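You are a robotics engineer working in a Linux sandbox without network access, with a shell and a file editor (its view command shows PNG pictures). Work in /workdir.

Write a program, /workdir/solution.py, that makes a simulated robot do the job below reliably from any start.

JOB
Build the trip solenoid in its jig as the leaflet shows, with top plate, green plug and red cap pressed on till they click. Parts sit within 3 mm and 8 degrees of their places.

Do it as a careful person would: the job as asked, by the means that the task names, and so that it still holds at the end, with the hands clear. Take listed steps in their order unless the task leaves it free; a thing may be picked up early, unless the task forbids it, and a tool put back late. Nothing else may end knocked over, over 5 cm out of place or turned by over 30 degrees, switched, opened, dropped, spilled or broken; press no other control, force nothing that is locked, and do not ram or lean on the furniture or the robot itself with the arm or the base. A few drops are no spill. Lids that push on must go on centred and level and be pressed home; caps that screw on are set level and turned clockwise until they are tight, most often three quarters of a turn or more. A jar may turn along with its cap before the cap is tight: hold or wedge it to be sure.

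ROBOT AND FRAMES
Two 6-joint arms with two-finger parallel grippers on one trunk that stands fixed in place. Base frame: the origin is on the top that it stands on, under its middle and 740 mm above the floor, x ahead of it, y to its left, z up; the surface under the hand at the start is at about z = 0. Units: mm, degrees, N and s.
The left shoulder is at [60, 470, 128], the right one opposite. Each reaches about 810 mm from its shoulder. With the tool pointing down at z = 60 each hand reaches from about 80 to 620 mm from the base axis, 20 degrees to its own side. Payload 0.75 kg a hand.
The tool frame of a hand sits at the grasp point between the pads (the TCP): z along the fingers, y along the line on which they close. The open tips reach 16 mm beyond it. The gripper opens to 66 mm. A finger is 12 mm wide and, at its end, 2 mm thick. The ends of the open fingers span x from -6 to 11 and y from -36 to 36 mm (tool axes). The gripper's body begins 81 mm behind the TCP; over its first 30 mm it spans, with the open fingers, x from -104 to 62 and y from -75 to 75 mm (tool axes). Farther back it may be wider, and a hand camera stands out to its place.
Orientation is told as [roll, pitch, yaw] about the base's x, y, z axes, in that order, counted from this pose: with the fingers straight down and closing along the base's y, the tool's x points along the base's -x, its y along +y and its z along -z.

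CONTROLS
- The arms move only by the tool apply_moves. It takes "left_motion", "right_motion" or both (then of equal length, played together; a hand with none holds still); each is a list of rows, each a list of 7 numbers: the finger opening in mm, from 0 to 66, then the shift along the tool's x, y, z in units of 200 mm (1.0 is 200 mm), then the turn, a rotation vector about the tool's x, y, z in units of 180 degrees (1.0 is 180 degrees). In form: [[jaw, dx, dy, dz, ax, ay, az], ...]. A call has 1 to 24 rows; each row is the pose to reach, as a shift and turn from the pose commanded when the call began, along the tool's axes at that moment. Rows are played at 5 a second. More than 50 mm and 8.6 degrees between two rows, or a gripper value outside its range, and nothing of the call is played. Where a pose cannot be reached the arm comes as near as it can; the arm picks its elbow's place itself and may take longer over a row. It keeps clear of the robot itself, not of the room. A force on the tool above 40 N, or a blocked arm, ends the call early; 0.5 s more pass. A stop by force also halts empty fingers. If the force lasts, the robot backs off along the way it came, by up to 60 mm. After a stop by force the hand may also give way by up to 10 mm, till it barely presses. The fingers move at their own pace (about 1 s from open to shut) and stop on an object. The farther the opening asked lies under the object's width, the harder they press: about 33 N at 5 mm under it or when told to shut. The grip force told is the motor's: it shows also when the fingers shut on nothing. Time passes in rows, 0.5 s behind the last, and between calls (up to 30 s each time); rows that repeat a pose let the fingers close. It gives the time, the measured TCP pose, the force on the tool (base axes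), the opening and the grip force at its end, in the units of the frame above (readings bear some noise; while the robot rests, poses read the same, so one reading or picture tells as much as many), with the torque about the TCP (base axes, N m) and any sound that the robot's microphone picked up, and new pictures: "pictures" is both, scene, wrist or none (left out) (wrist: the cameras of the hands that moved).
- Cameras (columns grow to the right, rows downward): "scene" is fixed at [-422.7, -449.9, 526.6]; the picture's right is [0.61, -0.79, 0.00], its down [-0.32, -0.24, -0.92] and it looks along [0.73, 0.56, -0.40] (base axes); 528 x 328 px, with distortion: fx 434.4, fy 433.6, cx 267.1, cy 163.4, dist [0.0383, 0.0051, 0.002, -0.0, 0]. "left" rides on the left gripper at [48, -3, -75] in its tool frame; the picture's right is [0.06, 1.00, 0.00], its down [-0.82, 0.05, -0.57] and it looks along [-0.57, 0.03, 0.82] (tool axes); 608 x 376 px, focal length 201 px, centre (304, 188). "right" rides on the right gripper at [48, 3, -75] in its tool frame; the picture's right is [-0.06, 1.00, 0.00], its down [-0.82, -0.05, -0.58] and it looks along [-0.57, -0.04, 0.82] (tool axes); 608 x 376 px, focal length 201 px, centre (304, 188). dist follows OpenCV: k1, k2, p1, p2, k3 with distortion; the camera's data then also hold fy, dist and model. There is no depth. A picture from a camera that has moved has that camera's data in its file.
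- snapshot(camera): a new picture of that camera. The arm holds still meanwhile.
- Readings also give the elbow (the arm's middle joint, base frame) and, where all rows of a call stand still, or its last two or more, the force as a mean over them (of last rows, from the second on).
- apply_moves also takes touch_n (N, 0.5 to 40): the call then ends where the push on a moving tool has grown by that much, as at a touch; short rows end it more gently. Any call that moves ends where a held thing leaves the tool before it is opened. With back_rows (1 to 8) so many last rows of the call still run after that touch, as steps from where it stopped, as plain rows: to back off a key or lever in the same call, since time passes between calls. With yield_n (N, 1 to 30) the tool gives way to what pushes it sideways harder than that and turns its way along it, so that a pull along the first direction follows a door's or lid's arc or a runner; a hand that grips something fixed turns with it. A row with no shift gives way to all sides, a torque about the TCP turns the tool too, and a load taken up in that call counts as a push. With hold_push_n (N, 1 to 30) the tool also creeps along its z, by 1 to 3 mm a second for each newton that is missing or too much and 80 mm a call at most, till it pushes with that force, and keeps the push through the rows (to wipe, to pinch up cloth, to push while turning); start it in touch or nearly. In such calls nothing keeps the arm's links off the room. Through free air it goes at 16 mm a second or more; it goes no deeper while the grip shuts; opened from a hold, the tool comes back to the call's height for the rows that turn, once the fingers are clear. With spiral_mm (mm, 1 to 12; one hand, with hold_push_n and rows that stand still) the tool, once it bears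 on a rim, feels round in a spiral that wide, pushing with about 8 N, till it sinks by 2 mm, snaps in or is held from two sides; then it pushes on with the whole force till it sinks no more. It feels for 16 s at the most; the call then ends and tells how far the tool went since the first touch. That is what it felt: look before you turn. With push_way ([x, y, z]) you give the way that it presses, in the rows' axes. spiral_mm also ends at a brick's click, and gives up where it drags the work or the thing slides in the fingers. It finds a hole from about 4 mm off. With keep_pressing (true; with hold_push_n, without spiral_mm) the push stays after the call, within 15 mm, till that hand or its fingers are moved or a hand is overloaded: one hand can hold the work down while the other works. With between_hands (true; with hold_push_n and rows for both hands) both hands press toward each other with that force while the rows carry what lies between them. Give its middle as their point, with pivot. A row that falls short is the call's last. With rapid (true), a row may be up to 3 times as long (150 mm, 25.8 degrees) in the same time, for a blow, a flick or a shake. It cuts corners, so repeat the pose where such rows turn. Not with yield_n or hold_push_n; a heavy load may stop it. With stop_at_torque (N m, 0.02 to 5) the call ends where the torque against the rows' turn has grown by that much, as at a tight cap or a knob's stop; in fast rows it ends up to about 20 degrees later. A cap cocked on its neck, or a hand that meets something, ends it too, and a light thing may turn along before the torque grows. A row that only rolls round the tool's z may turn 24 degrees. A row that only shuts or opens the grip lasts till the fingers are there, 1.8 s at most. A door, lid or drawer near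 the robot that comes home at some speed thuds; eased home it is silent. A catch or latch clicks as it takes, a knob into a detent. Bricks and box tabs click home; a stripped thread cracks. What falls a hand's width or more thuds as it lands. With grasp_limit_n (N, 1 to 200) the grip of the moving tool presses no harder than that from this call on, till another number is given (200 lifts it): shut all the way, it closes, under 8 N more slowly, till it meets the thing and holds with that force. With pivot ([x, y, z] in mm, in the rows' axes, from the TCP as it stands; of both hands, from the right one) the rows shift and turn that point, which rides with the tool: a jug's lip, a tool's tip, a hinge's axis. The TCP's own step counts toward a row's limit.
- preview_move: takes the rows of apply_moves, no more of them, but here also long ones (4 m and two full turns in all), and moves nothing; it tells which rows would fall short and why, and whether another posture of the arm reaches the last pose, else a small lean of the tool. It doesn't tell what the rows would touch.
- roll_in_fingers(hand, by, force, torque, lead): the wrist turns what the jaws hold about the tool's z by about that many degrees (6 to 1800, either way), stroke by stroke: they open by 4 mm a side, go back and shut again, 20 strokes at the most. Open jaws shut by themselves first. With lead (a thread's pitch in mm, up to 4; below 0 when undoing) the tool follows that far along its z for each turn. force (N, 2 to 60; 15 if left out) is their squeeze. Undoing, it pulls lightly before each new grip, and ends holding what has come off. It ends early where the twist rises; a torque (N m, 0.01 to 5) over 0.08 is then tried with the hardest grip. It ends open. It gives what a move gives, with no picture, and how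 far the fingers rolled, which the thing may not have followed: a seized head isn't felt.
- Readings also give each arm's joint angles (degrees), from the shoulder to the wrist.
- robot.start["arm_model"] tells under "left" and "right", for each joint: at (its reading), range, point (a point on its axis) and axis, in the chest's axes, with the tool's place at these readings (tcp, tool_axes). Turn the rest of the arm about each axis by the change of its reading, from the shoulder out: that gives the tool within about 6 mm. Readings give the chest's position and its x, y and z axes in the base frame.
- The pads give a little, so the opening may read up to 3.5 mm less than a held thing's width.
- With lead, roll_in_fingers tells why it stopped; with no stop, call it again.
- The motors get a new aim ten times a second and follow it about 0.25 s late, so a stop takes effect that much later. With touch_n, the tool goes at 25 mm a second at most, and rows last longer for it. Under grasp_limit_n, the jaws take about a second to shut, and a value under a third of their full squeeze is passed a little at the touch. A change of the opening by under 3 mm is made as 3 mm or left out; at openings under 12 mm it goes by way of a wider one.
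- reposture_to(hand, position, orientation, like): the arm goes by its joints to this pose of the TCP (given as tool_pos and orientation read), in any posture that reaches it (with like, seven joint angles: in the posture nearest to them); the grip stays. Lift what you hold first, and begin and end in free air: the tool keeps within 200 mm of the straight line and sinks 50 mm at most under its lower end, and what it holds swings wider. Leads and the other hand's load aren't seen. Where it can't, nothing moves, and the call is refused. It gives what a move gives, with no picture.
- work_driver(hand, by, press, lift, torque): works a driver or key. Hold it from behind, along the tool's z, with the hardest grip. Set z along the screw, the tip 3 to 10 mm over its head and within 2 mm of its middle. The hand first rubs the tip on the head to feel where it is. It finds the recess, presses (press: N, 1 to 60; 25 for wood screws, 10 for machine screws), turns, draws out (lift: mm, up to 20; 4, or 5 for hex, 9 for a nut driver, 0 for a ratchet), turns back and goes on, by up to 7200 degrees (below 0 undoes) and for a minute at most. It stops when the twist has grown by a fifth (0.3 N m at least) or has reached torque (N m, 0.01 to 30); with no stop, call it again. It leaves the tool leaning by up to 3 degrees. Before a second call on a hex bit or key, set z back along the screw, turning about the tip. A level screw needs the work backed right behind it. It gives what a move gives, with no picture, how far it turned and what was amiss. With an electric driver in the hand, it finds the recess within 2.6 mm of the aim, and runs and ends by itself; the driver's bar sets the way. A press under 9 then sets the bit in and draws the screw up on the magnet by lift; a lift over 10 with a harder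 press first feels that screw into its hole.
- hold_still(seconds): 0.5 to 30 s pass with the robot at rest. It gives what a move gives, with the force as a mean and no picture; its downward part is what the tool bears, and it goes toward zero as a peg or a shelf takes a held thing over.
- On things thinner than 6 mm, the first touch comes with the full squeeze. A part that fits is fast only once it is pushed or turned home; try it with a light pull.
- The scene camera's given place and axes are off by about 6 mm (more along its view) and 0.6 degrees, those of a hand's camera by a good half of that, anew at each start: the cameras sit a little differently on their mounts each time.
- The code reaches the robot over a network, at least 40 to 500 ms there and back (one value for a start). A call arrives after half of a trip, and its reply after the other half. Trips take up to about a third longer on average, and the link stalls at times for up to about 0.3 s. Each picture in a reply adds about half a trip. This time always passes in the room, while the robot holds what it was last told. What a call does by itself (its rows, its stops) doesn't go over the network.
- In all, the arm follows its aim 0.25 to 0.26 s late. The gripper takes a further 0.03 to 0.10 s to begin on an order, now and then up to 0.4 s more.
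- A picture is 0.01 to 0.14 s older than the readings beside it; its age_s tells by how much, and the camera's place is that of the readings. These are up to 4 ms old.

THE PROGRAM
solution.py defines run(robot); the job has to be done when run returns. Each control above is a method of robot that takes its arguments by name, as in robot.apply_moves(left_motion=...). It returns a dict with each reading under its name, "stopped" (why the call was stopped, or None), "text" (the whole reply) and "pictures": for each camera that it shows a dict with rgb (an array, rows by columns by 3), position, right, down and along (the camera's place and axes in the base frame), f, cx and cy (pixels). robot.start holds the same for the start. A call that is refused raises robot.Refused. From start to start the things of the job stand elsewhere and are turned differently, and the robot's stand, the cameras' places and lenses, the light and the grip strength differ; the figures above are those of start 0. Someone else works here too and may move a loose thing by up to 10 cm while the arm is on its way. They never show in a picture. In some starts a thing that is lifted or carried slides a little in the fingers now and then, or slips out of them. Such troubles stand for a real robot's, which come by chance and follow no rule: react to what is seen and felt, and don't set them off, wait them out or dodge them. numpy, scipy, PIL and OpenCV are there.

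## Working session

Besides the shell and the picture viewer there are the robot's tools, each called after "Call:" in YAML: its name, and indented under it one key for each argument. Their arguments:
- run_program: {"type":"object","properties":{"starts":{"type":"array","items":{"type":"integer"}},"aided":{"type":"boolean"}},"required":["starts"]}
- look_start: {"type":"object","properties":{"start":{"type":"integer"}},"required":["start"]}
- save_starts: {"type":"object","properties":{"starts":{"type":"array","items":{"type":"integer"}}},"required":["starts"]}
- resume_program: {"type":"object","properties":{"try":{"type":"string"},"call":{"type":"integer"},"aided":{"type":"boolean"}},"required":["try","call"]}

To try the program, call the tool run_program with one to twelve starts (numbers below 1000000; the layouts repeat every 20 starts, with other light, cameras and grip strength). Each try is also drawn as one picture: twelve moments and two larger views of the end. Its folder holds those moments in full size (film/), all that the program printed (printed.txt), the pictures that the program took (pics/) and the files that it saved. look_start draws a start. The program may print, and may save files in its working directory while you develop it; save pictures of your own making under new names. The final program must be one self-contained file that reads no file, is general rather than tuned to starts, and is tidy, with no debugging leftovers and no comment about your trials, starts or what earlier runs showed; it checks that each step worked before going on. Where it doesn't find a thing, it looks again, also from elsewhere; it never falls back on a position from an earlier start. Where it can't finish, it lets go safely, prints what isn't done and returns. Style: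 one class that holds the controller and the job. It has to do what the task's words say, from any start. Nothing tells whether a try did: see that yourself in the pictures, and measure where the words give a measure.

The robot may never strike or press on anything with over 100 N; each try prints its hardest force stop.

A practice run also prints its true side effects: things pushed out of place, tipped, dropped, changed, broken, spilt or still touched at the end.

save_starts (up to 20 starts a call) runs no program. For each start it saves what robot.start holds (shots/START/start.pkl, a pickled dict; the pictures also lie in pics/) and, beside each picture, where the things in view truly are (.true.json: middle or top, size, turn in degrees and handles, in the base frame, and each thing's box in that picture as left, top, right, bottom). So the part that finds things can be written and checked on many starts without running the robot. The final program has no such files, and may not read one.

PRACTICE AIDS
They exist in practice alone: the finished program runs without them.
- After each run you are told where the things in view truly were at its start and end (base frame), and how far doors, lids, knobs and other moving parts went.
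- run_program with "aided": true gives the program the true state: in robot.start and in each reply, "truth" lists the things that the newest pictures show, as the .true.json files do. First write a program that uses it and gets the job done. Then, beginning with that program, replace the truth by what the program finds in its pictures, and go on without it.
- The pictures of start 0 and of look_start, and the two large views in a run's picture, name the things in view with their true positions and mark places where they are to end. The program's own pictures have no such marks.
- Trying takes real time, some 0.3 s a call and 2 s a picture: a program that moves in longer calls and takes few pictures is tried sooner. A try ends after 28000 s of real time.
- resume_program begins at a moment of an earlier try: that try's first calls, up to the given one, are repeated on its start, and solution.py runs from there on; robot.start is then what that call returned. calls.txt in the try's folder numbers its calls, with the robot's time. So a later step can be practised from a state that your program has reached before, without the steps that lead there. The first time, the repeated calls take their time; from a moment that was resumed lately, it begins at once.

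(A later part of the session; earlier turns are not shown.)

```bash
cd /workdir && cat src/c_arms.py src/d_vision.py
```

```text
class Unfinished(Exception):
    """A step that cannot be done."""


class Setback(Exception):
    """A try that went wrong and may be made again."""


class Overload(Setback):
    """A move that the force limit has stopped."""


class SolenoidBuilder:
    """Arm control, vision, planning and the assembly steps."""

    def __init__(self, robot):
        self.robot = robot
        self.arms = [self.make_arm(name) for name in ("left", "right")]
        self.jig = self.leaflet = self.subject = None
        self.loose, self.lost, self.seated = {}, {}, {}
        self.sightings = []
        self.clicked = False

    # ------------------------------------------------------------------------- kinematics

    def make_arm(self, name):
        start = self.robot.start
        model = start["arm_model"][name]
        shoulder, elbow, wrist = np.array(model["point"])[[1, 3, 5]]
        arm = Record(name=name, side=np.sign(shoulder[1]), jaw=OPEN, held=None, parked=False,
                     shoulder=shoulder + start["chest position"], offsets=np.zeros(6), friction=FRICTION,
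                     links=(norm(elbow - shoulder), norm(wrist - elbow), norm(model["tcp"] - wrist)))
        self.read(arm, start)
        self.resync(arm)
        picture = start["pictures"][name]
        axes = np.array([picture[key] for key in ("right", "down", "along")]).T
        camera = pose(picture["position"], Rotation.from_matrix(axes).as_rotvec(degrees=True))
        arm.mount = inv(self.forward(arm, arm.q)) @ camera
        return arm

    @staticmethod
    def forward(arm, q):
        upper, fore, hand = arm.links
        return (pose(arm.shoulder, q[0] * Z) @ pose(turn=q[1] * Y) @ pose(upper * Z, q[2] * Y)
                @ pose(fore * Z, q[3] * Z) @ pose(turn=q[4] * Y) @ pose(hand * Z, q[5] * Z))

    @staticmethod
    def inverse(arm, tool):
        """Waist, shoulder, elbow, forearm roll, wrist and spin angles for a tool pose."""
        upper, fore, hand = arm.links
        wrist = carry(tool, -hand * Z) - arm.shoulder
        bend = np.arccos(np.clip((wrist @ wrist - upper ** 2 - fore ** 2) / (2 * upper * fore), -1, 1))
        lean = (np.arctan2(norm(wrist[:2]), wrist[2])
                - np.arctan2(fore * np.sin(bend), upper + fore * np.cos(bend)))
        q = np.degrees([np.arctan2(wrist[1], wrist[0]), lean, bend])
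        rest = (pose(turn=q[0] * Z) @ pose(turn=(q[1] + q[2]) * Y))[:3, :3].T @ tool[:3, :3]
        return np.r_[q, np.degrees([np.arctan2(rest[1, 2], rest[0, 2]), np.arccos(min(1, rest[2, 2])),
                                    np.arctan2(rest[2, 1], -rest[2, 0])])]

    def tool(self, arm, q=None):
        """Where the tool truly is when the joints read q."""
        return self.forward(arm, (arm.q if q is None else q) + arm.offsets)

    def joints(self, arm, tool):
        """The joint readings that put the tool there, or None out of reach."""
        q = self.inverse(arm, tool) - arm.offsets
        return q if ((q > JOINT_RANGE[0]) & (q < JOINT_RANGE[1])).all() else None

    def jacobian(self, arm, point):
        now = self.tool(arm)
        return np.array([gap(now, self.tool(arm, arm.q + step), point) for step in 0.1 * np.eye(6)]).T / 0.1

    # ------------------------------------------------------------------------ arm control

    def read(self, arm, reply):
        turn = Rotation.from_euler("xyz", reply[arm.name + "_orientation"], degrees=True)
        tool = pose(reply[arm.name + "_tool_pos"], turn.as_rotvec(degrees=True)) @ hand_pose(ORIGIN)
        arm.q = self.inverse(arm, tool)
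        arm.width = reply[arm.name + "_width"]
        arm.force = np.array(reply[arm.name + "_wrist_force"])

    @staticmethod
    def resync(arm):
        """Starts the book-keeping of the commanded pose afresh from the readings."""
        arm.aim, arm.sag = arm.q.copy(), np.zeros(6)
        arm.doubt = np.array([np.diag([1.0, (0.25 * width) ** 2]) for width in FRICTION])

    def ask(self, control, **arguments):
        """Calls one of the robot's controls and listens for a click."""
        try:
            reply = control(**arguments)
        except self.robot.Refused as refusal:
            raise Setback(f"a call was refused: {refusal}") from None
        sounds = reply["text"].partition("heard")[2]
        self.clicked |= "snap" in sounds or "click" in sounds
        return reply

    def play(self, arm, aims, picture=False):
        """Commands these joint angles, one a row, and returns the last reply."""
        rows, before = [], arm.aim
        for aim in aims:
            step = gap(self.forward(arm, before), self.forward(arm, aim))
            count = int(max(norm(step[:3]) / 45, norm(step[3:]) / 8)) + 1
            rows += list(np.linspace(before, aim, count + 1)[1:])
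            before = aim
        while rows:
            batch, rows = rows[:24], rows[24:]
            back = inv(self.forward(arm, arm.aim))
            steps = [back @ self.forward(arm, aim) for aim in batch]
            motion = [np.r_[arm.jaw, step[:3, 3] / 200, turn_of(step) / 180].tolist() for step in steps]
            reply = self.ask(self.robot.apply_moves, **{arm.name + "_motion": motion},
                             pictures="wrist" if picture and not rows else "none")
            arm.aim = batch[-1]
            self.read(arm, reply)
            if reply["stopped"]:
                self.resync(arm)
                trouble = Overload if "force" in reply["stopped"] else Setback
                raise trouble(f"the {arm.name} arm was stopped ({reply['stopped']})")
        return reply

    def drive(self, arm, path, picture=False, free=True):
        """Leads the joint readings along a path.

        A joint moves only once its command is ahead of it by its sag and its friction. That lead
        is added for each joint that is to move, and learnt anew from every move through free air.
        """
        start, before, heading, aims = arm.q, arm.q, np.zeros(6), []
        for q in path:
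            heading = np.where(abs(q - before) > 0.015, np.sign(q - before), heading)
            aims.append(q + arm.sag + heading * arm.friction)
            before = q
        # The robot skips a very small step. A step inside the shoulder's friction makes it count.
        last, rest = aims[-1], aims[-1].copy()
        rest[1] = before[1] + arm.sag[1] - 0.4 * arm.friction[1] * (heading[1] or np.sign(arm.aim - arm.q - arm.sag)[1])
        if not heading[1]:
            for aim in aims:
                aim[1] = arm.aim[1]
        reply = self.play(arm, aims + [last] * int(abs(heading[1])) + [rest] * (3 if picture else 2), picture)
        if free:
            self.learn(arm, last - arm.q, heading, abs(arm.q - start)[1:5].max())
        return self.shot(arm, reply) if picture else None

    @staticmethod
    def learn(arm, lead, heading, travelled):
        """A Kalman step on each joint's sag and friction, from the lead that it came to rest with."""
        arm.doubt = arm.doubt + np.multiply.outer((SCATTER * (0.15 + 0.15 * travelled)) ** 2, np.diag([1, 0.05]))
        rule = np.c_[np.maximum(abs(heading), FRICTION < 2 * SCATTER), heading]
        spread = np.einsum("jab,jb->ja", arm.doubt, rule)
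        gain = spread / ((spread * rule).sum(1) + SCATTER ** 2)[:, None]
        surprise = lead - arm.sag - heading * arm.friction
        arm.sag = arm.sag + gain[:, 0] * surprise
        arm.friction = np.clip(arm.friction + gain[:, 1] * surprise, 0.4 * FRICTION, 2 * FRICTION)
        arm.doubt = arm.doubt - gain[:, :, None] * spread[:, None]

    def straight(self, arm, start, goal, stride=30.0):
        """Joint readings along a straight line of the tool, easing in at its end; None if it has gaps."""
        end = self.joints(arm, goal)
        if end is None:
            return None
        first = self.tool(arm, start)[:3, 3]
        count = int(max(norm(goal[:3, 3] - first) / stride, abs(end - start).max() / 7)) + 1
        path = []
        for share in np.r_[np.arange(0.7, count - 0.5), count - 0.15] / count:
            tool = self.tool(arm, start + share * (end - start))
            tool[:3, 3] = first + share * (goal[:3, 3] - first)
            q = self.joints(arm, tool)
            path.append(start + share * (end - start) if q is None else q)
        return path + [end]

    def slide(self, arm, goal, stride=8.0, picture=False, free=True):
        path = self.straight(arm, arm.q, goal, stride)
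        if path is None:
            raise Setback(f"the {arm.name} arm cannot reach a pose")
        return self.drive(arm, path, picture, free)

    def grip(self, arm, jaw, picture=False):
        arm.jaw = float(jaw)
        reply = self.play(arm, [arm.aim] * 4, picture)
        return self.shot(arm, reply) if picture else None

    # ------------------------------------------------------------------------------ vision

    def shot(self, arm, reply):
        picture = reply["pictures"][arm.name]
        return Record(arm=arm, q=arm.q, width=arm.width, rgb=picture["rgb"], focal=picture["f"],
                      centre=np.array([picture["cx"], picture["cy"]]) - 0.5, labels=None, edges=None)

    @staticmethod
    def smoothed(shot):
        return cv2.GaussianBlur(shot.rgb.astype("f4") / 255, (0, 0), 0.6)

    @staticmethod
    def tones(shot):
        return cv2.GaussianBlur(np.sqrt(shot.rgb.astype("f4") / 255), (0, 0), 0.8)

    def labels(self, shot):
        """Each pixel's colour class, judged against the mat's own tint."""
        if shot.labels is None:
            tones = self.tones(shot) + 0.01
            some = tones[::4, ::4].reshape(-1, 3)
            mat = some[(some[:, 2] > 1.1 * some[:, 0]) & (some[:, 2] > 0.55)]
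            if len(mat) > 100:
                tones *= MAT_TONE / np.median(mat, 0)
            red, green, blue = np.log(tones).transpose(2, 0, 1)
            u, v = red - green + 0.06, green - blue + 0.05
            hue, vivid = np.degrees(np.arctan2(v, u)), np.hypot(u, v) > 0.24
            shot.labels = np.select(
                [tones.max(2) < 0.42, vivid & (abs(hue) < 20), vivid & (hue >= 20) & (hue < 55),
                 vivid & (hue >= 55) & (hue < 110), vivid & (hue >= 110), tones.max(2) < 0.55,
                 u + v > -0.02], [DARK, RED, ORANGE, YELLOW, GREEN, DARK, PALE], MAT).astype("u1")
            view = self.view(shot)
            shot.labels[self.cover(view, view.fingers)] = HIDDEN
            shot.labels[[0, -1]] = shot.labels[:, [0, -1]] = HIDDEN
        return shot.labels

    def edge_maps(self, shot):
        """How clear an edge lies at each pixel, for eight directions of its normal."""
        if shot.edges is None:
            tones, maps = self.tones(shot), []
            dx, dy = cv2.Sobel(tones, -1, 1, 0), cv2.Sobel(tones, -1, 0, 1)
            xx, xy, yy = (cv2.transform(a * b, np.ones((1, 3))) for a, b in ((dx, dx), (dx, dy), (dy, dy)))
            for c, s in circle(16)[:8, :2].tolist():
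                maps.append(np.sqrt(abs(c * c * xx + 2 * c * s * xy + s * s * yy)))
            shot.edges = np.array([cv2.GaussianBlur(np.clip(maps[k] - maps[k - 4], 0, 0.4), (0, 0), 1.0) * 600
                                   for k in range(8)]).astype("u1")
        return shot.edges

    def view(self, shot, blockers=(), tool=None):
        """A shot with its camera's pose and with what may stand in the way."""
        tool = self.tool(shot.arm, shot.q) if tool is None else tool
        return Record(shot=shot, camera=tool @ shot.arm.mount, blockers=solids(blockers),
                      fingers=placed(solids(fingers(shot.width)), tool))

    def cover(self, view, shape, margin=1):
        """The pixels that a shape covers."""
        mask = np.zeros(view.shot.rgb.shape[:2], "u1")
        for item in shape:
            pixels = self.project(view, item.corners)
            if abs(pixels).max() < 30000:
                cv2.fillConvexPoly(mask, cv2.convexHull(pixels.round().astype("i4")), 1)
        return cv2.dilate(mask, np.ones((margin, margin))) > 0

    def labels_at(self, view, pixels):
        labels, (columns, rows) = self.labels(view.shot), np.moveaxis(pixels.round(), -1, 0)
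        return labels[rows.clip(0, len(labels) - 1).astype(int), columns.clip(0, labels.shape[1] - 1).astype(int)]

    @staticmethod
    def project(view, points):
        local = carry(inv(view.camera), points)
        return local[..., :2] / np.maximum(local[..., 2:], 1e-3) * view.shot.focal + view.shot.centre

    @staticmethod
    def rays(view, pixels):
        flat = (np.asarray(pixels, float) - view.shot.centre) / view.shot.focal
        return np.c_[flat, np.ones(len(flat))] @ view.camera[:3, :3].T

    @staticmethod
    def framed(view, pixels, margin=3):
        return ((pixels > margin) & (pixels < np.array(view.shot.rgb.shape[1::-1]) - 1 - margin)).all(-1)

    def outline(self, view, shape, every=1):
        """The visible edge points of a shape, with their pixels and their normals in the picture."""
        eye = view.camera[:3, 3]
        points, tangents = (array[::every] for array in edges_of(shape, eye))
        pixels = self.project(view, points)
        along = self.project(view, points + 0.1 * tangents) - pixels
        seen = self.framed(view, pixels) & (norm(along, axis=1) > 0.01)
        seen[seen] = first_hit(shape, eye, points[seen] - eye, 0.25)[0] > 1
        seen[seen] = first_hit(view.blockers + view.fingers, eye, points[seen] - eye, 0.1)[0] > 1
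        along = along[seen] / norm(along[seen], axis=1)[:, None]
        return points[seen], pixels[seen], along[:, ::-1] * (1, -1)

    def search(self, views, shape, guesses, shifts):
        """The guess and shift whose edges match best, as (score, pose)."""
        best = (0.0, guesses[0])
        every = max(1, sum(len(item.points) for item in shape) // 350)
        for guess in guesses:
            total, count = np.zeros(len(shifts)), 8
            for view in views:
                points, _, normals = self.outline(view, placed(shape, guess), every)
                pixels = self.project(view, points + shifts[:, None]).round().astype(int)
                inside = self.framed(view, pixels, 0)
                bins = np.round(np.arctan2(normals[:, 1], normals[:, 0]) * 8 / np.pi).astype(int) % 8
                total += (self.edge_maps(view.shot)[bins, pixels[..., 1] * inside, pixels[..., 0] * inside]
                          * inside).sum(1)
                count += len(points)
            if total.max() / count > best[0]:
                best = (total.max() / count, pose(shifts[total.argmax()]) @ guess)
        return best

    @staticmethod
    def nearest_edges(image, pixels, normals, reach):
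        """Along each normal: how far off the likeliest edge lies, and its contrast."""
        steps = np.arange(-reach - 1.5, reach + 1.6, 0.5)
        profile = 0
        for aside in (-1, 0, 1):
            at = (pixels + aside * normals[:, ::-1] * (1, -1))[:, None] + steps[:, None] * normals[:, None]
            profile += cv2.remap(image, at.astype("f4"), None, cv2.INTER_CUBIC, borderMode=cv2.BORDER_REPLICATE) / 3
        contrast = norm(profile[:, 2:] - profile[:, :-2], axis=2) / np.sqrt(4 * profile.mean((1, 2))[:, None] + 0.02)
        before, middle, after, steps = contrast[:, :-2], contrast[:, 1:-1], contrast[:, 2:], steps[2:-2]
        merit = (middle > before) * (middle >= after) * np.sqrt(middle) * np.exp(-1.4 * (steps / reach) ** 2)
        peak = np.arange(len(pixels)), merit.argmax(1)
        bend = np.minimum(before[peak] - 2 * middle[peak] + after[peak], -1e-6)
        return (steps[peak[1]] + np.clip(0.25 * (before[peak] - after[peak]) / bend, -0.5, 0.5),
                middle[peak] * (merit[peak] > 0))

    def fit(self, views, shape, guess, spread, pivot, prior=None, reaches=(4, 3, 2, 2, 1.5, 1.5)):
        """Fits a shape's pose to the edges in the views.

        Spread is how far the twist about the pivot may stray from the prior. The result holds the
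        pose, the weight of the evidence on that twist, and the share of edge points confirmed.
        """
        prior = guess if prior is None else prior
        stiffness = np.diag(np.asarray(spread, float) ** -2)
        point, images = carry(inv(prior), pivot), [self.smoothed(view.shot) for view in views]
        result = Record(pose=guess, weight=np.zeros((6, 6)), support=0.0, count=0)
        for turn, reach in enumerate(reaches):
            if turn % 3 == 0:
                body = placed(shape, result.pose)
                outlines = [self.outline(view, body) for view in views]
                outlines = [(carry(inv(result.pose), points), normals) for points, _, normals in outlines]
            centre, rows = carry(result.pose, point), []
            for view, image, (points, normals) in zip(views, images, outlines):
                if len(points):
                    points = carry(result.pose, points)
                    pixels = self.project(view, points)
                    slope = np.array([((self.project(view, points + 0.01 * axis) - pixels) * normals).sum(1)
                                      for axis in (X, Y, Z)]).T / 0.01
                    rows.append(np.column_stack([slope, np.radians(np.cross(points - centre, slope)),
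                                                 *self.nearest_edges(image, pixels, normals, reach)]))
            if not rows:
                break
            rows = np.vstack(rows)
            slopes, offsets, trust = rows[:, :6], rows[:, 6], np.clip((rows[:, 7] - 0.012) / 0.05, 0, 1)
            twist, strayed = np.zeros(6), gap(prior, result.pose, point)
            for _ in range(4):
                weights = trust / (1 + ((offsets - slopes @ twist) / (0.3 * reach)) ** 2)
                result.weight = slopes.T @ (slopes * weights[:, None])
                twist = np.linalg.solve(result.weight + stiffness,
                                        slopes.T @ (weights * offsets) - stiffness @ strayed)
            result.pose = nudged(result.pose, twist, centre)
            result.support = np.mean((abs(offsets - slopes @ twist) < 0.7) & (trust > 0.1))
            result.count = len(rows)
        return result

    def likeness(self, view, shape, slack):
        """Matches a shape's colours, and the mat round it, up to slack mm from where it is put.

        Gives the score from 0 to 1, the best level shift, and the pixels that show the shape.
        """
        corners, eye = corners_of(shape), view.camera[:3, 3]
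        outermost = self.project(view, corners)
        if not self.framed(view, outermost.mean(0), -30) or np.ptp(outermost) > 2000:
            return 0.0, ORIGIN, 0.0
        margin = 2 + 0.15 * np.ptp(outermost, axis=0).min()
        low, high = outermost.min(0) - margin, outermost.max(0) + margin
        pixels = low + (high - low) * (grid(1, 1, 0, 1 / 14)[:, :2] + 1) / 2
        rays = self.rays(view, pixels)
        depth, colour = first_hit(shape, eye, rays)
        clear = first_hit(view.blockers, eye, rays)[0] >= depth
        inside = colour != MAT
        groups = (colour[:, None] == np.unique(colour[inside])).astype("f4")
        shares = groups.sum(0) ** 0.6 / (groups.sum(0) ** 0.6).sum()
        shifts, middle = grid(1, 1, 0, 1 / 6) * slack, corners.mean(0)
        moves = self.project(view, middle + shifts) - self.project(view, middle)
        seen = self.labels_at(view, pixels + moves[:, None])
        agree, shown = RESEMBLANCE[colour, seen] * clear, (seen != HIDDEN) * clear
        scores = (np.exp(np.log(0.05 + 0.95 * (agree @ groups + 1) / (shown @ groups + 2)) @ shares)
                  * np.minimum(1, (shown & inside).sum(1) / (0.6 * inside.sum() + 1))
                  * ((agree * ~inside).sum(1) + 1) / ((shown * ~inside).sum(1) + 2))
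        best = (scores - 0.002 * norm(shifts, axis=1) / (slack + 1)).argmax()
        return scores[best], shifts[best], (shown[best] & inside).mean() * np.prod(high - low)

    def blobs(self, view, colours, height, join=1):
        """Patches of these colours as (place at that height, area in square mm, area in pixels)."""
        mask = np.isin(self.labels(view.shot), colours) & ~self.cover(view, view.blockers, 5)
        mask = cv2.morphologyEx(mask.astype("u1"), cv2.MORPH_CLOSE, np.ones((join, join)))
        mask = cv2.morphologyEx(mask, cv2.MORPH_OPEN, np.ones((3, 3)))
        _, _, stats, middles = cv2.connectedComponentsWithStats(mask)
        eye, rays, pixels = view.camera[:3, 3], self.rays(view, middles[1:]), stats[1:, cv2.CC_STAT_AREA]
        depths = (height - eye[2]) / np.minimum(rays[:, 2], -1e-6)
        areas = pixels * (depths / view.shot.focal) ** 2 / norm(rays, axis=1)
        good = ((pixels >= 10) & (rays[:, 2] < -0.4 * norm(rays, axis=1))
                & (first_hit(view.blockers, eye, rays)[0] > depths))
        return list(zip((eye + depths[:, None] * rays)[good], areas[good], pixels[good]))

    # ------------------------------------------------------------------------- calibration

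    def calibrate_mount(self, arm, shots):
        """Finds the camera's true place on the hand from the fingers' edges."""
        shape = [item for item in fingers(shots[0].width) if item.planes is None]
        views = [Record(shot=shot, camera=arm.mount, blockers=[], fingers=[]) for shot in shots]
        _, guess = self.search(views, shape, [np.eye(4)], grid(10, 9, 10, 1.25))
        found = self.fit(views, shape, guess, (4, 4, 4, 0.3, 0.3, 0.3), arm.mount[:3, 3], np.eye(4))
        arm.mount = inv(found.pose) @ arm.mount

    def assembly(self, mount=JIG, but=None):
        """The jig, or the yoke alone, with the parts that sit in it, in the jig's frame."""
        return sum((placed(PARTS[name].shape, seat) for name, seat in self.seated.items() if name != but), mount)

    def sight_jig(self, shot, blockers=(), guess=None, slack=1.0):
        """The jig's pose as this shot's arm has to take it here; None if it is not seen well.

        A sighting from a new posture is kept for the calibration of the joints.
        """
        view, shape = self.view(shot, blockers), self.assembly()
        prior = guess = self.jig if guess is None else guess
        middle, turns = carry(guess, 30 * Z), [ORIGIN]
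        depth = swing(Z, view.camera[:3, 3] - middle)
        shifts = carry(depth, grid(5, 5, 3, 1) * (1, 1, 2 * slack)) * norm(view.camera[:3, 3] - middle) / 140
        if slack > 1:
            guess = pose(self.likeness(view, placed(shape, guess), 6 * slack)[1]) @ guess
            turns = grid(1, 1, 1, 1)[::2] * 0.7 * slack
        _, guess = self.search([view], shape, [nudged(guess, np.r_[ORIGIN, turn], middle) for turn in turns], shifts)
        found = self.fit([view], shape, guess, slack * np.array([5, 5, 5, 1.2, 1.2, 1.2]), middle, prior,
                         (4, 3, 3, 2, 2, 1.5, 1.5))
        if found.support < 0.5 or found.count < 300:
            return None
        noise = inv(found.weight / 10 + 1e-4 * np.eye(6)) + np.diag([1.2, 1.2, 1.2, 0.4, 0.4, 0.4]) ** 2
        tool = self.tool(shot.arm, shot.q)
        if all(arm is not shot.arm or abs(q - shot.q).max() > 6 for arm, q, _, _ in self.sightings):
            self.sightings.append((shot.arm, shot.q, inv(tool) @ found.pose, inv(np.linalg.cholesky(noise))))
        return found.pose

    def calibrate_joints(self):
        """Solves for the joint offsets of both arms and the jig's place from all sightings."""
        def misfit(values):
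            self.arms[0].offsets, self.arms[1].offsets = values[:6], values[6:12]
            self.jig = pose((*values[12:], 0))
            return np.concatenate([values[:12] / 2.5] + [
                weight @ gap(self.jig, self.tool(arm, q) @ seen, 30 * Z) for arm, q, seen, weight in self.sightings])

        start = np.r_[self.arms[0].offsets, self.arms[1].offsets, self.jig[:2, 3]]
        return misfit(least_squares(misfit, start, loss="soft_l1", f_scale=2, max_nfev=12).x)
```

```bash
cd /workdir && cat src/e_find.py src/f_motion.py src/g_plan.py
```

```text
    # ---------------------------------------------------------------------- finding things

    def find_jig(self, arm, shots):
        """Finds the jig by its orange plate and calibrates this arm on it."""
        tries = [(pixels, place, shot) for shot in shots
                 for place, area, pixels in self.blobs(self.view(shot), [ORANGE], 8, 31) if area > 2000]
        guesses = []
        for _, place, shot in tries:
            guess = pose(place * (1, 1, 0))
            score, shift, shown = self.likeness(self.view(shot), placed(JIG, guess), 48)
            guesses.append((score, pose(shift) @ guess, shot))
        for _, guess, first in sorted(guesses, key=lambda item: -item[0])[:4]:
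            if self.sight_jig(first, guess=guess, slack=5) is not None:
                break
        else:
            return False
        self.jig = guess if self.jig is None else self.jig
        self.calibrate_joints()
        for shot in sorted(shots, key=lambda other: abs(other.q - first.q).sum())[1:]:
            if self.likeness(self.view(shot), placed(JIG, self.jig), 18)[0] > 0.5:
                if self.sight_jig(shot, slack=2) is not None:
                    self.calibrate_joints()
        return True

    def find_leaflet(self, shots):
        """Finds the leaflet's foot as the oblong where the mat is never seen."""
        cells = grid(300, 600, 0, 4) + 500 * X
        seen = np.array([self.labels_at(view, self.project(view, cells)) for view in map(self.view, shots)])
        free = np.where((seen == MAT).any(0), 1, np.where((seen == PALE).any(0), -1, 0))
        free = free.reshape(151, 301).astype("f4")
        best = (0.0, None)
        for yaw in range(-36, 37, 2):
            x, y, _ = carry(pose(turn=-yaw * Z), grid(200, 260, 0, 4)).T
            inner = (x > 0) & (x < 70) & (abs(y) < 210)
            outer = (x > -24) & (x < 70) & (abs(y) < 250) & ~inner
            kernel = outer / outer.sum() - inner / inner.sum()
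            scores = cv2.filter2D(free, -1, kernel.reshape(101, 131), borderType=cv2.BORDER_CONSTANT)
            if scores.max() > best[0]:
                best = (scores.max(), pose(cells[scores.argmax()], yaw * Z))
        self.leaflet = best[1] if best[0] > 1 else None
        return best[0]

    def fixtures(self):
        shape = POLE + sum((drum(125, (0, 110), DARK, x=arm.shoulder[0], y=arm.shoulder[1]) for arm in self.arms), [])
        if self.jig is not None:
            shape = shape + placed(solids(self.assembly()), self.jig)
        return shape if self.leaflet is None else shape + placed(LEAFLET, self.leaflet)

    def scenery(self, *but):
        """All that is known to stand on the table."""
        return sum((placed(solids(PARTS[name].shape), where) for name, where in self.loose.items() if name not in but),
                   self.fixtures())

    @staticmethod
    def resting(part, down, step=15):
        """The poses at the origin in which a part rests with this direction of its own down."""
        turn = swing(down, -Z)
        turn[2, 3] = -carry(turn, corners_of(part.shape))[:, 2].min()
        span = 360 if abs(down[2]) < 1 else 360 / part.turns if part.turns else 1
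        return [pose(turn=yaw * Z) @ turn for yaw in np.arange(0, span, step)]

    def guesses(self, part, view, place, rests):
        """The ways in which a part may rest so as to show its patch at this place, the likeliest first."""
        eye, found = view.camera[:3, 3], []
        for start in (start for down in rests for start in self.resting(part, down)):
            mark = carry(start, part.key[1])
            guess = pose(eye + (place - eye) * (mark[2] - eye[2]) / (place[2] - eye[2]) - mark) @ start
            score, shift, _ = self.likeness(view, placed(solids(part.shape), guess), 0.4 * np.sqrt(part.key[2][1]))
            found.append((score, pose(shift) @ guess))
        return sorted(found, key=lambda item: -item[0])

    def patches(self, part, view):
        """The places of the patches that have the colour and size of this part's."""
        colours, key, (least, most) = part.key
        return [place for place, area, _ in self.blobs(view, colours, min(key[2], 20), 3)
                if least < area < most and 45 < place[0] < 680 and distance(view.blockers, place[None]) > 3]

    def candidates(self, part, shots, rests, blockers=()):
        """Where the part may lie, as (score, pose), the likeliest first."""
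        blockers = [*self.scenery(part.name), *blockers]
        views = [self.view(shot, blockers) for shot in shots]
        seeds = [(place, view) for view in views for place in self.patches(part, view)]
        found, tried = [], []
        for place, view in sorted(seeds, key=lambda seed: norm(seed[0] - seed[1].camera[:3, 3])):
            if sum(norm(place - other) < 20 for other in tried) < 2:
                tried.append(place)
                score, guess = self.guesses(part, view, place, rests)[0]
                shape = placed(solids(part.shape), guess)
                feet = np.array([(*item.corners.mean(0)[:2], 4) for item in shape])
                if score > 0.35 and distance(blockers, feet) > 4:
                    scores, _, shown = zip(*(self.likeness(other, shape, 12) for other in views))
                    found.append((np.dot(scores, shown) / (sum(shown) + 30), guess))
        return sorted(found, key=lambda item: -item[0])

    def track(self, part, shot, guess, slack, level=None):
        """Fits a loose part near where it is thought to be, with a score from its colours and edges.

        Level is the height at which it is known to rest, if that is not the guess's.
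        """
        view = self.view(shot, self.scenery(part.name))
        score, shift, _ = self.likeness(view, placed(solids(part.shape), guess), slack)
        guess = pose(shift * (slack > 2)) @ guess
        middle = carry(guess, corners_of(part.shape).mean(0))
        plain = part.turns == 0 and abs(guess[2, 2]) > 0.99
        turns = [0] if plain else np.linspace(-1.2, 1.2, 9) * slack
        _, start = self.search([view], part.shape, [nudged(guess, np.r_[ORIGIN, turn * Z], middle) for turn in turns],
                               grid(1, 1, 0, 1 / 6) * min(slack, 3))
        prior = start if level is None else pose((level - start[2, 3]) * Z) @ start
        found = self.fit([view], part.shape, start, (4, 4, 2, 0.15, 0.15, 0.01 if plain else 4), middle, prior)
        found.score = self.likeness(view, placed(solids(part.shape), found.pose), 0.5)[0] * found.support
        return found

    def screws_show(self, view, where):
        """Whether the plug's screws are seen where this pose has them, as spots that are not green."""
        points = [1.5 * circle(24) + (0, y, 22.3) for y in (-5, 5)] + [4 * circle(24) + 11 * Z]
        pixels = self.project(view, carry(where, points)).astype("f4")
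        green = np.log(cv2.remap(self.tones(view.shot), pixels, None, cv2.INTER_LINEAR) + 0.02) @ (-0.5, 1, -0.5)
        return (angle(view.camera[:3, 3] - carry(where, 22 * Z), where[:3, 2]) < 74
                and green[:2].mean(1).max() < 0.6 * np.percentile(green[2], 70))

    def examine(self, part, where):
        """Tells from close looks across its corner how a part lies near this pose; None if it does not.

        The plug is looked at from the far side too if its screws do not show.
        """
        behind = None
        for _ in range(2):
            middle = carry(where, corners_of(part.shape).mean(0))
            level = where[:2, abs(where[2, :3]).argmin()]
            yaws = np.degrees(np.arctan2(level[1], level[0])) + np.arange(45, 360, 90)
            if behind is not None:
                yaws = [max(yaws, key=lambda yaw: carry(pose(turn=yaw * Z), X) @ -behind)]
            view = self.view(self.peer(middle, yaws, -20, 55), self.scenery(part.name))
            places = [place for place in self.patches(part, view) if norm((place - middle)[:2]) < 45]
            fits = [self.track(part, view.shot, guess, 7) for place in places
                    for _, guess in self.guesses(part, view, place, part.rests)[:12]]
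            best = max(fits, key=lambda found: found.score, default=None)
            if best is None or best.score < 0.3:
                return None if behind is None else where
            where = pose(-carry(best.pose, corners_of(part.shape))[:, 2].min() * Z) @ best.pose
            if part.name != "plug":
                break
            for turn in (0, 90, 180, 270):
                if self.screws_show(view, best.pose @ pose(11 * Z, turn * X) @ pose(-11 * Z)):
                    return where @ pose(11 * Z, turn * X) @ pose(-11 * Z)
            behind = middle - view.camera[:3, 3]
        return where

    def find_in_jig(self, part, shot, heights):
        """The part's pose in the jig's frame if it stands at one of these heights over its seat, else None."""
        jig = self.sight_seat(shot, placed(part.shape, self.jig @ part.seat), self.jig)
        if jig is None:
            return None
        view = self.view(shot, placed(self.assembly(but=part.name), jig))
        guesses = [jig @ pose((height - part.seat[2, 3]) * Z) @ part.seat for height in heights]
        best = max((self.fit([view], part.shape, guess, (0.5, 0.5, 0.2, 0.7, 0.7, 1.5), guess[:3, 3], None, (2, 2, 1.5, 1.5))
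                    for guess in guesses), key=lambda found: found.support)
        return inv(jig) @ best.pose if best.support > 0.35 else None

    def lookouts(self, near):
        """Sets of pictures: round a point, then of the whole table."""
        if near is not None:
            yield [self.peer(near * (1, 1, 0), yaws, 0, 190) for yaws in ((-70, -40, -130), (70, 40, 130))]
        for height in (220, 290):
            yield [shot for arm in self.arms for shot in self.sweep(arm, height)]

    def seek(self, part):
        """Finds a part whose place, or the way it lies, is not sure."""
        last = self.lost.get(part.name)
        if last is not None and norm(last[:2, 3] - self.jig[:2, 3]) < 45:
            shot = self.peer((self.jig @ part.seat)[:3, 3], (0, -30, 30), 0, 90)
            where = self.find_in_jig(part, shot, [part.seat[2, 3] + 1.5 * part.clicks, *part.gates])
            if where is not None and not part.clicks and norm(where[:3, 3] - part.seat[:3, 3]) < 2.5:
                self.seated[part.name] = part.seat
            elif where is not None:
                self.loose[part.name] = self.jig @ where
            if where is not None:
                return
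        found = None if last is None or last[2, 3] > 30 else self.examine(part, last)
        lookouts = self.lookouts(None if last is None else last[:3, 3])
        while found is None:
            shots = next(lookouts, None)
            if shots is None:
                raise Unfinished(f"the {part.name} is not found")
            looks = (self.examine(part, guess) for _, guess in self.candidates(part, shots, part.rests)[:3])
            found = next((look for look in looks if look is not None), None)
        self.loose[part.name] = found

    def notice(self, shot, place, blockers=()):
        """Makes sure that no other part has been put near a place where the hand is to go down."""
        for name, where in self.loose.items():
            for score, found in self.candidates(PARTS[name], [shot], [-where[2, :3].round()], blockers)[:1]:
                if score > 0.6 and norm(found[:2, 3] - place[:2]) < 80 and norm(found[:2, 3] - where[:2, 3]) > 30:
                    self.loose[name] = found
                    raise Setback(f"the {name} has been moved")

    # ------------------------------------------------------------- moving among the things

    def relief(self, but=(), extra=()):
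        """Height maps of all that stands on the table, widened by a small, a middling and a large margin."""
        heights = np.zeros(MAP_SIZE, "f4")
        for item in solids([*self.scenery(*but), *extra]):
            cells = self.cells(item.corners)
            box = tuple(slice(low, high + 1) for low, high in zip(cells.min(1), cells.max(1)))
            x, y = (axis - origin for axis, origin in zip(np.ogrid[box], MAP_ORIGIN))
            a, b, c, d = item.planes.T[..., None, None] + 1e-9
            levels, upper = -(a * x + b * y + d) / c, c.ravel() > 0
            top = levels[upper].min(0)
            heights[box] = np.maximum(heights[box], top * (top > levels[~upper].max(0)))
        return Record(**{name: cv2.dilate(heights, np.ones((2 * margin + 1,) * 2))
                         for name, margin in (("tight", 2), ("fair", 7), ("wide", 15))})

    @staticmethod
    def cells(points):
        return np.clip(points[..., :2].round() + MAP_ORIGIN, 0, MAP_SIZE - 1).astype(int).T

    def headroom(self, heights, points):
        return (points[:, 2] - heights[tuple(self.cells(points))]).min()

    def raised(self, arm, tool, rise):
        """The tool higher up, and drawn toward the middle of the arm's reach as far as needed."""
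        inward = (arm.shoulder - tool[:3, 3]) * (1, 1, 0)
        inward *= np.sign(norm(inward) - 350) / norm(inward)
        choices = (pose(max(rise, 0) * Z + pull * inward) @ tool for pull in range(0, 160, 10))
        return next((choice for choice in choices if self.joints(arm, choice) is not None), tool)

    def travel(self, arm, goal, picture=False):
        """Takes the tool up, across and down to a pose, with the other arm out of the way."""
        self.make_room(arm)
        arm.parked = False
        return self.drive(arm, self.route(arm, goal), picture)

    def make_room(self, arm):
        for other in self.arms:
            if other is not arm and not other.parked:
                self.park(other)

    def park(self, arm):
        self.drive(arm, self.route(arm, hand_pose((230, 400 * arm.side, 230))))
        arm.parked = True

    def route(self, arm, goal):
        heights = self.relief().wide
        points = np.vstack([HAND_POINTS, finger_points(max(arm.jaw, arm.width))])
        if arm.held:
            points = np.vstack([points, carry(arm.held.pose, corners_of(arm.held.part.shape))])
        if self.joints(arm, goal) is None:
            raise Setback(f"the {arm.name} arm cannot reach a pose")
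        hub = hand_pose((230, 250 * arm.side, 150))
        for hubs, lowest in itertools.product(([], [hub]), (62, 92, 128, 170, 220)):
            stops = [self.raised(arm, tool, lowest - carry(tool, points)[:, 2].min())
                     for tool in (self.tool(arm), *hubs, goal)]
            legs, q = [], arm.q
            for stop in stops + [goal]:
                leg = self.straight(arm, q, stop) or [q]
                legs.append(leg if abs(leg[-1] - q).max() > 0.01 else [])
                q = leg[-1]
            if all(self.headroom(heights, carry(self.tool(arm, q), points)) > 12 for leg in legs[1:-1] for q in leg):
                return sum(legs, []) or [q]
        raise Setback(f"the {arm.name} arm finds no clear way")

    def steer(self, arm, goal, point, level=False):
        """Joint readings that bring a point on the tool to its place in a goal pose close by.

        This is left to the wrist, whose joints run the most freely, and the height to the shoulder.
        """
        used, weights = [3, 4, 5] if level else [1, 3, 4, 5], np.array([1, 1, not level, 0.05, 0.05, 0.7])
        q = arm.q.copy()
        q[used] += np.linalg.lstsq(self.jacobian(arm, point)[:, used] * weights[:, None],
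                                   gap(self.tool(arm), goal, point) * weights, rcond=0.02)[0]
        return q

    def settle(self, arm, goal, point, tolerance):
        """Brings a point that rides with the tool to its place in the goal pose."""
        for turn in range(5):
            error = gap(self.tool(arm), goal, point)
            if turn < 2 and (norm(error[:2]) > 4 or abs(error[2]) > 5 or norm(error[3:5]) > 1.4):
                self.slide(arm, goal)
            elif norm(error[:2]) > tolerance or abs(error[2]) > 1.5 or abs(error[5]) > 0.6:
                self.drive(arm, [self.steer(arm, goal, point, level=abs(error[2]) < 1.5)])
            else:
                break

    def lean(self, arm, rest, point, force):
        """Pushes down this hard at a point that rides with the tool and is blocked at these joint readings.

        The shoulder's friction is met only by half, since it counts toward the force limit.
        """
        lead = np.degrees(self.jacobian(arm, point)[2]) / 1000 * -force / STIFFNESS
        aim = rest + arm.sag + lead + np.clip(lead, -arm.friction, arm.friction) * (1, 0.5, 1, 1, 1, 1)
        self.play(arm, [*np.linspace(arm.aim, aim, 4)[1:], aim, aim])

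    def relax(self, arm):
        """Takes all push off the tool, without moving it."""
        self.play(arm, np.linspace(arm.aim, arm.q + arm.sag, 5)[1:])

    def look(self, arm):
        return self.shot(arm, self.ask(self.robot.snapshot, camera=arm.name))

    # ---------------------------------------------------------------------------- planning

    def strain(self, arm, tool, rise=0.0):
        """How awkward a tool pose is for the arm, also this much higher up; inf out of reach."""
        cost = 0.0
        for height in {0.0, rise}:
            q = self.joints(arm, pose(height * Z) @ tool)
            if q is None:
                return np.inf
            slack = np.minimum(q - JOINT_RANGE[0], JOINT_RANGE[1] - q) / (20, 15, 16, 30, 25, 25)
            cost = max(cost, 4 * (np.maximum(1 - slack, 0) ** 2).sum() + (q[5] / 200) ** 2 + (q[3] / 120) ** 2)
        return cost

    def crowding(self, relief, tool, jaw, target):
        """How cramped a tool pose is, and how badly its camera sees the target; inf where it collides."""
        tips, hand = carry(tool, finger_points(jaw)), carry(tool, HAND_POINTS)
        if self.headroom(relief.tight, tips) < 0 or self.headroom(relief.fair, hand) < 7:
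            return np.inf
        sight = np.linspace(target, carry(tool, (48, 0, -75)), 30)
        near = (tips[:, 2] < relief.fair[tuple(self.cells(tips))]).sum()
        return (np.sqrt(near) / 2 + 0.5 * (self.headroom(relief.wide, tips) < 0)
                + 1.0 * (self.headroom(relief.wide, hand) < 7) + 1.5 * (self.headroom(relief.tight, sight) < 0))

    def options(self, part, where, relief, grips, play, rise):
        """For each arm and grip that can hold the part at this pose: the cost, and the pose to go by."""
        found = {}
        for turn in np.arange(0, 360, 360 / (part.turns or 24)):
            twin = where @ pose(turn=turn * Z)
            for index, grip in enumerate(grips):
                tool = twin @ grip.tool
                if tool[2, 2] < -0.58 and abs(tool[2, 1]) < 0.12:
                    crowding = self.crowding(relief, tool, grip.width + play, carry(twin, 6 * Z)) + 1 + tool[2, 2]
                    for number, arm in enumerate(self.arms * (crowding < np.inf).item()):
                        cost = crowding + self.strain(arm, tool, rise)
                        if cost < found.get((number, index), (np.inf,))[0]:
                            found[number, index] = (cost, twin)
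        return found

    def free_spots(self, relief):
        """Places on the bare mat where a part can be set down on its way."""
        room = cv2.distanceTransform((relief.tight <= 0).astype("u1"), cv2.DIST_L2, 3)
        spots = []
        for anchor in ((190, 0), (290, 0), (240, 100), (240, -100), (290, 240), (290, -240)):
            places = grid(90, 90, 0, 10) + (*anchor, 0)
            free = room[tuple(self.cells(places))]
            best = (np.minimum(free, 70) - 0.3 * norm(places[:, :2] - anchor, axis=1)).argmax()
            if free[best] > 40:
                spots.append(places[best])
        return spots

    def relief_ahead(self, part, cleared):
        """The relief with the parts before this one in their seats, and maybe cleared off the table."""
        earlier = list(itertools.takewhile(part.name.__ne__, PARTS))
        return self.relief([part.name] + earlier * cleared,
                           sum((placed(PARTS[name].shape, self.jig @ PARTS[name].seat) for name in earlier), []))

    def hemmed(self, part):
        """Whether a loose part could not be taken once its turn has come."""
        relief = self.relief_ahead(part, cleared=True)
        return not self.options(part, self.loose[part.name], relief, part.seating + part.moving, 14, 40)

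    def plan(self, part, early=False):
        """The next move for a loose part, if there is one: into its seat, or to where the next move is easier."""
        relief, grips = self.relief_ahead(part, cleared=False), part.seating + part.moving
        taking = self.options(part, self.loose[part.name], self.relief([part.name]), grips, 14, 40)
        seating = self.options(part, self.jig @ part.seat, relief, part.seating, 8, part.hover + 4 - part.seat[2, 3])
        ends = [(key, cost, twin, True) for key, (cost, twin) in seating.items()]

        def cheapest(options, ends):
            return min(((options[key][0] + cost, key, twin, seats) for key, cost, twin, seats in ends if key in options),
                       key=lambda choice: choice[0], default=(np.inf,))

        if early or cheapest(taking, ends)[0] > 5:
            rests = [-Z] if angle(self.loose[part.name][:3, 2], Z) < 30 else [-Z, X]
            stages = [self.options(part, pose(spot) @ rest, relief, grips, 14, 40) for spot in self.free_spots(relief)
                      for down in rests for rest in self.resting(part, down, 30)]
            aside = {}
            for stage in stages * 3:
                further = cheapest(stage, ends + list(aside.values()))[0] + 5
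                for key, (cost, twin) in stage.items():
                    if cost + further < aside.get(key, (key, np.inf))[1]:
                        aside[key] = (key, cost + further, twin, False)
            ends = ends * (not early) + list(aside.values())
        cost, *choice = cheapest(taking, ends)
        if not choice:
            return None
        key, goal, seats = choice
        return Record(part=part, arm=self.arms[key[0]], grip=grips[key[1]], start=taking[key][1], goal=goal,
                      seats=seats, cost=cost)

    def peer(self, target, yaws, pitch, standoff):
        """Takes a picture of a point, from one of these sides if that is handy."""
        relief, choices = self.relief(), []
        sides = [(0, yaw) for yaw in yaws] + [(5 if turn % 90 == 0 else 8, yaws[0] + turn) for turn in range(30, 360, 30)]
        for (extra, yaw), tilt, back in itertools.product(sides, (0, 12, 25), (0, 40, 90)):
            tool = hand_pose(target, yaw, pitch + tilt) @ pose((0.55 * (standoff + back), 0, -standoff - back))
            extra += tilt / 8 + back / 25 + self.crowding(relief, pose(-15 * Z) @ tool, OPEN, target + 9 * Z)
            choices += [(extra + self.strain(arm, tool, 20) + arm.parked, arm, tool) for arm in self.arms if not arm.held]
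        cost, arm, tool = min(choices, key=lambda choice: choice[0])
        if cost == np.inf:
            raise Setback("no place is found to look from")
        arm.jaw = OPEN
        return self.travel(arm, tool, picture=True)
```

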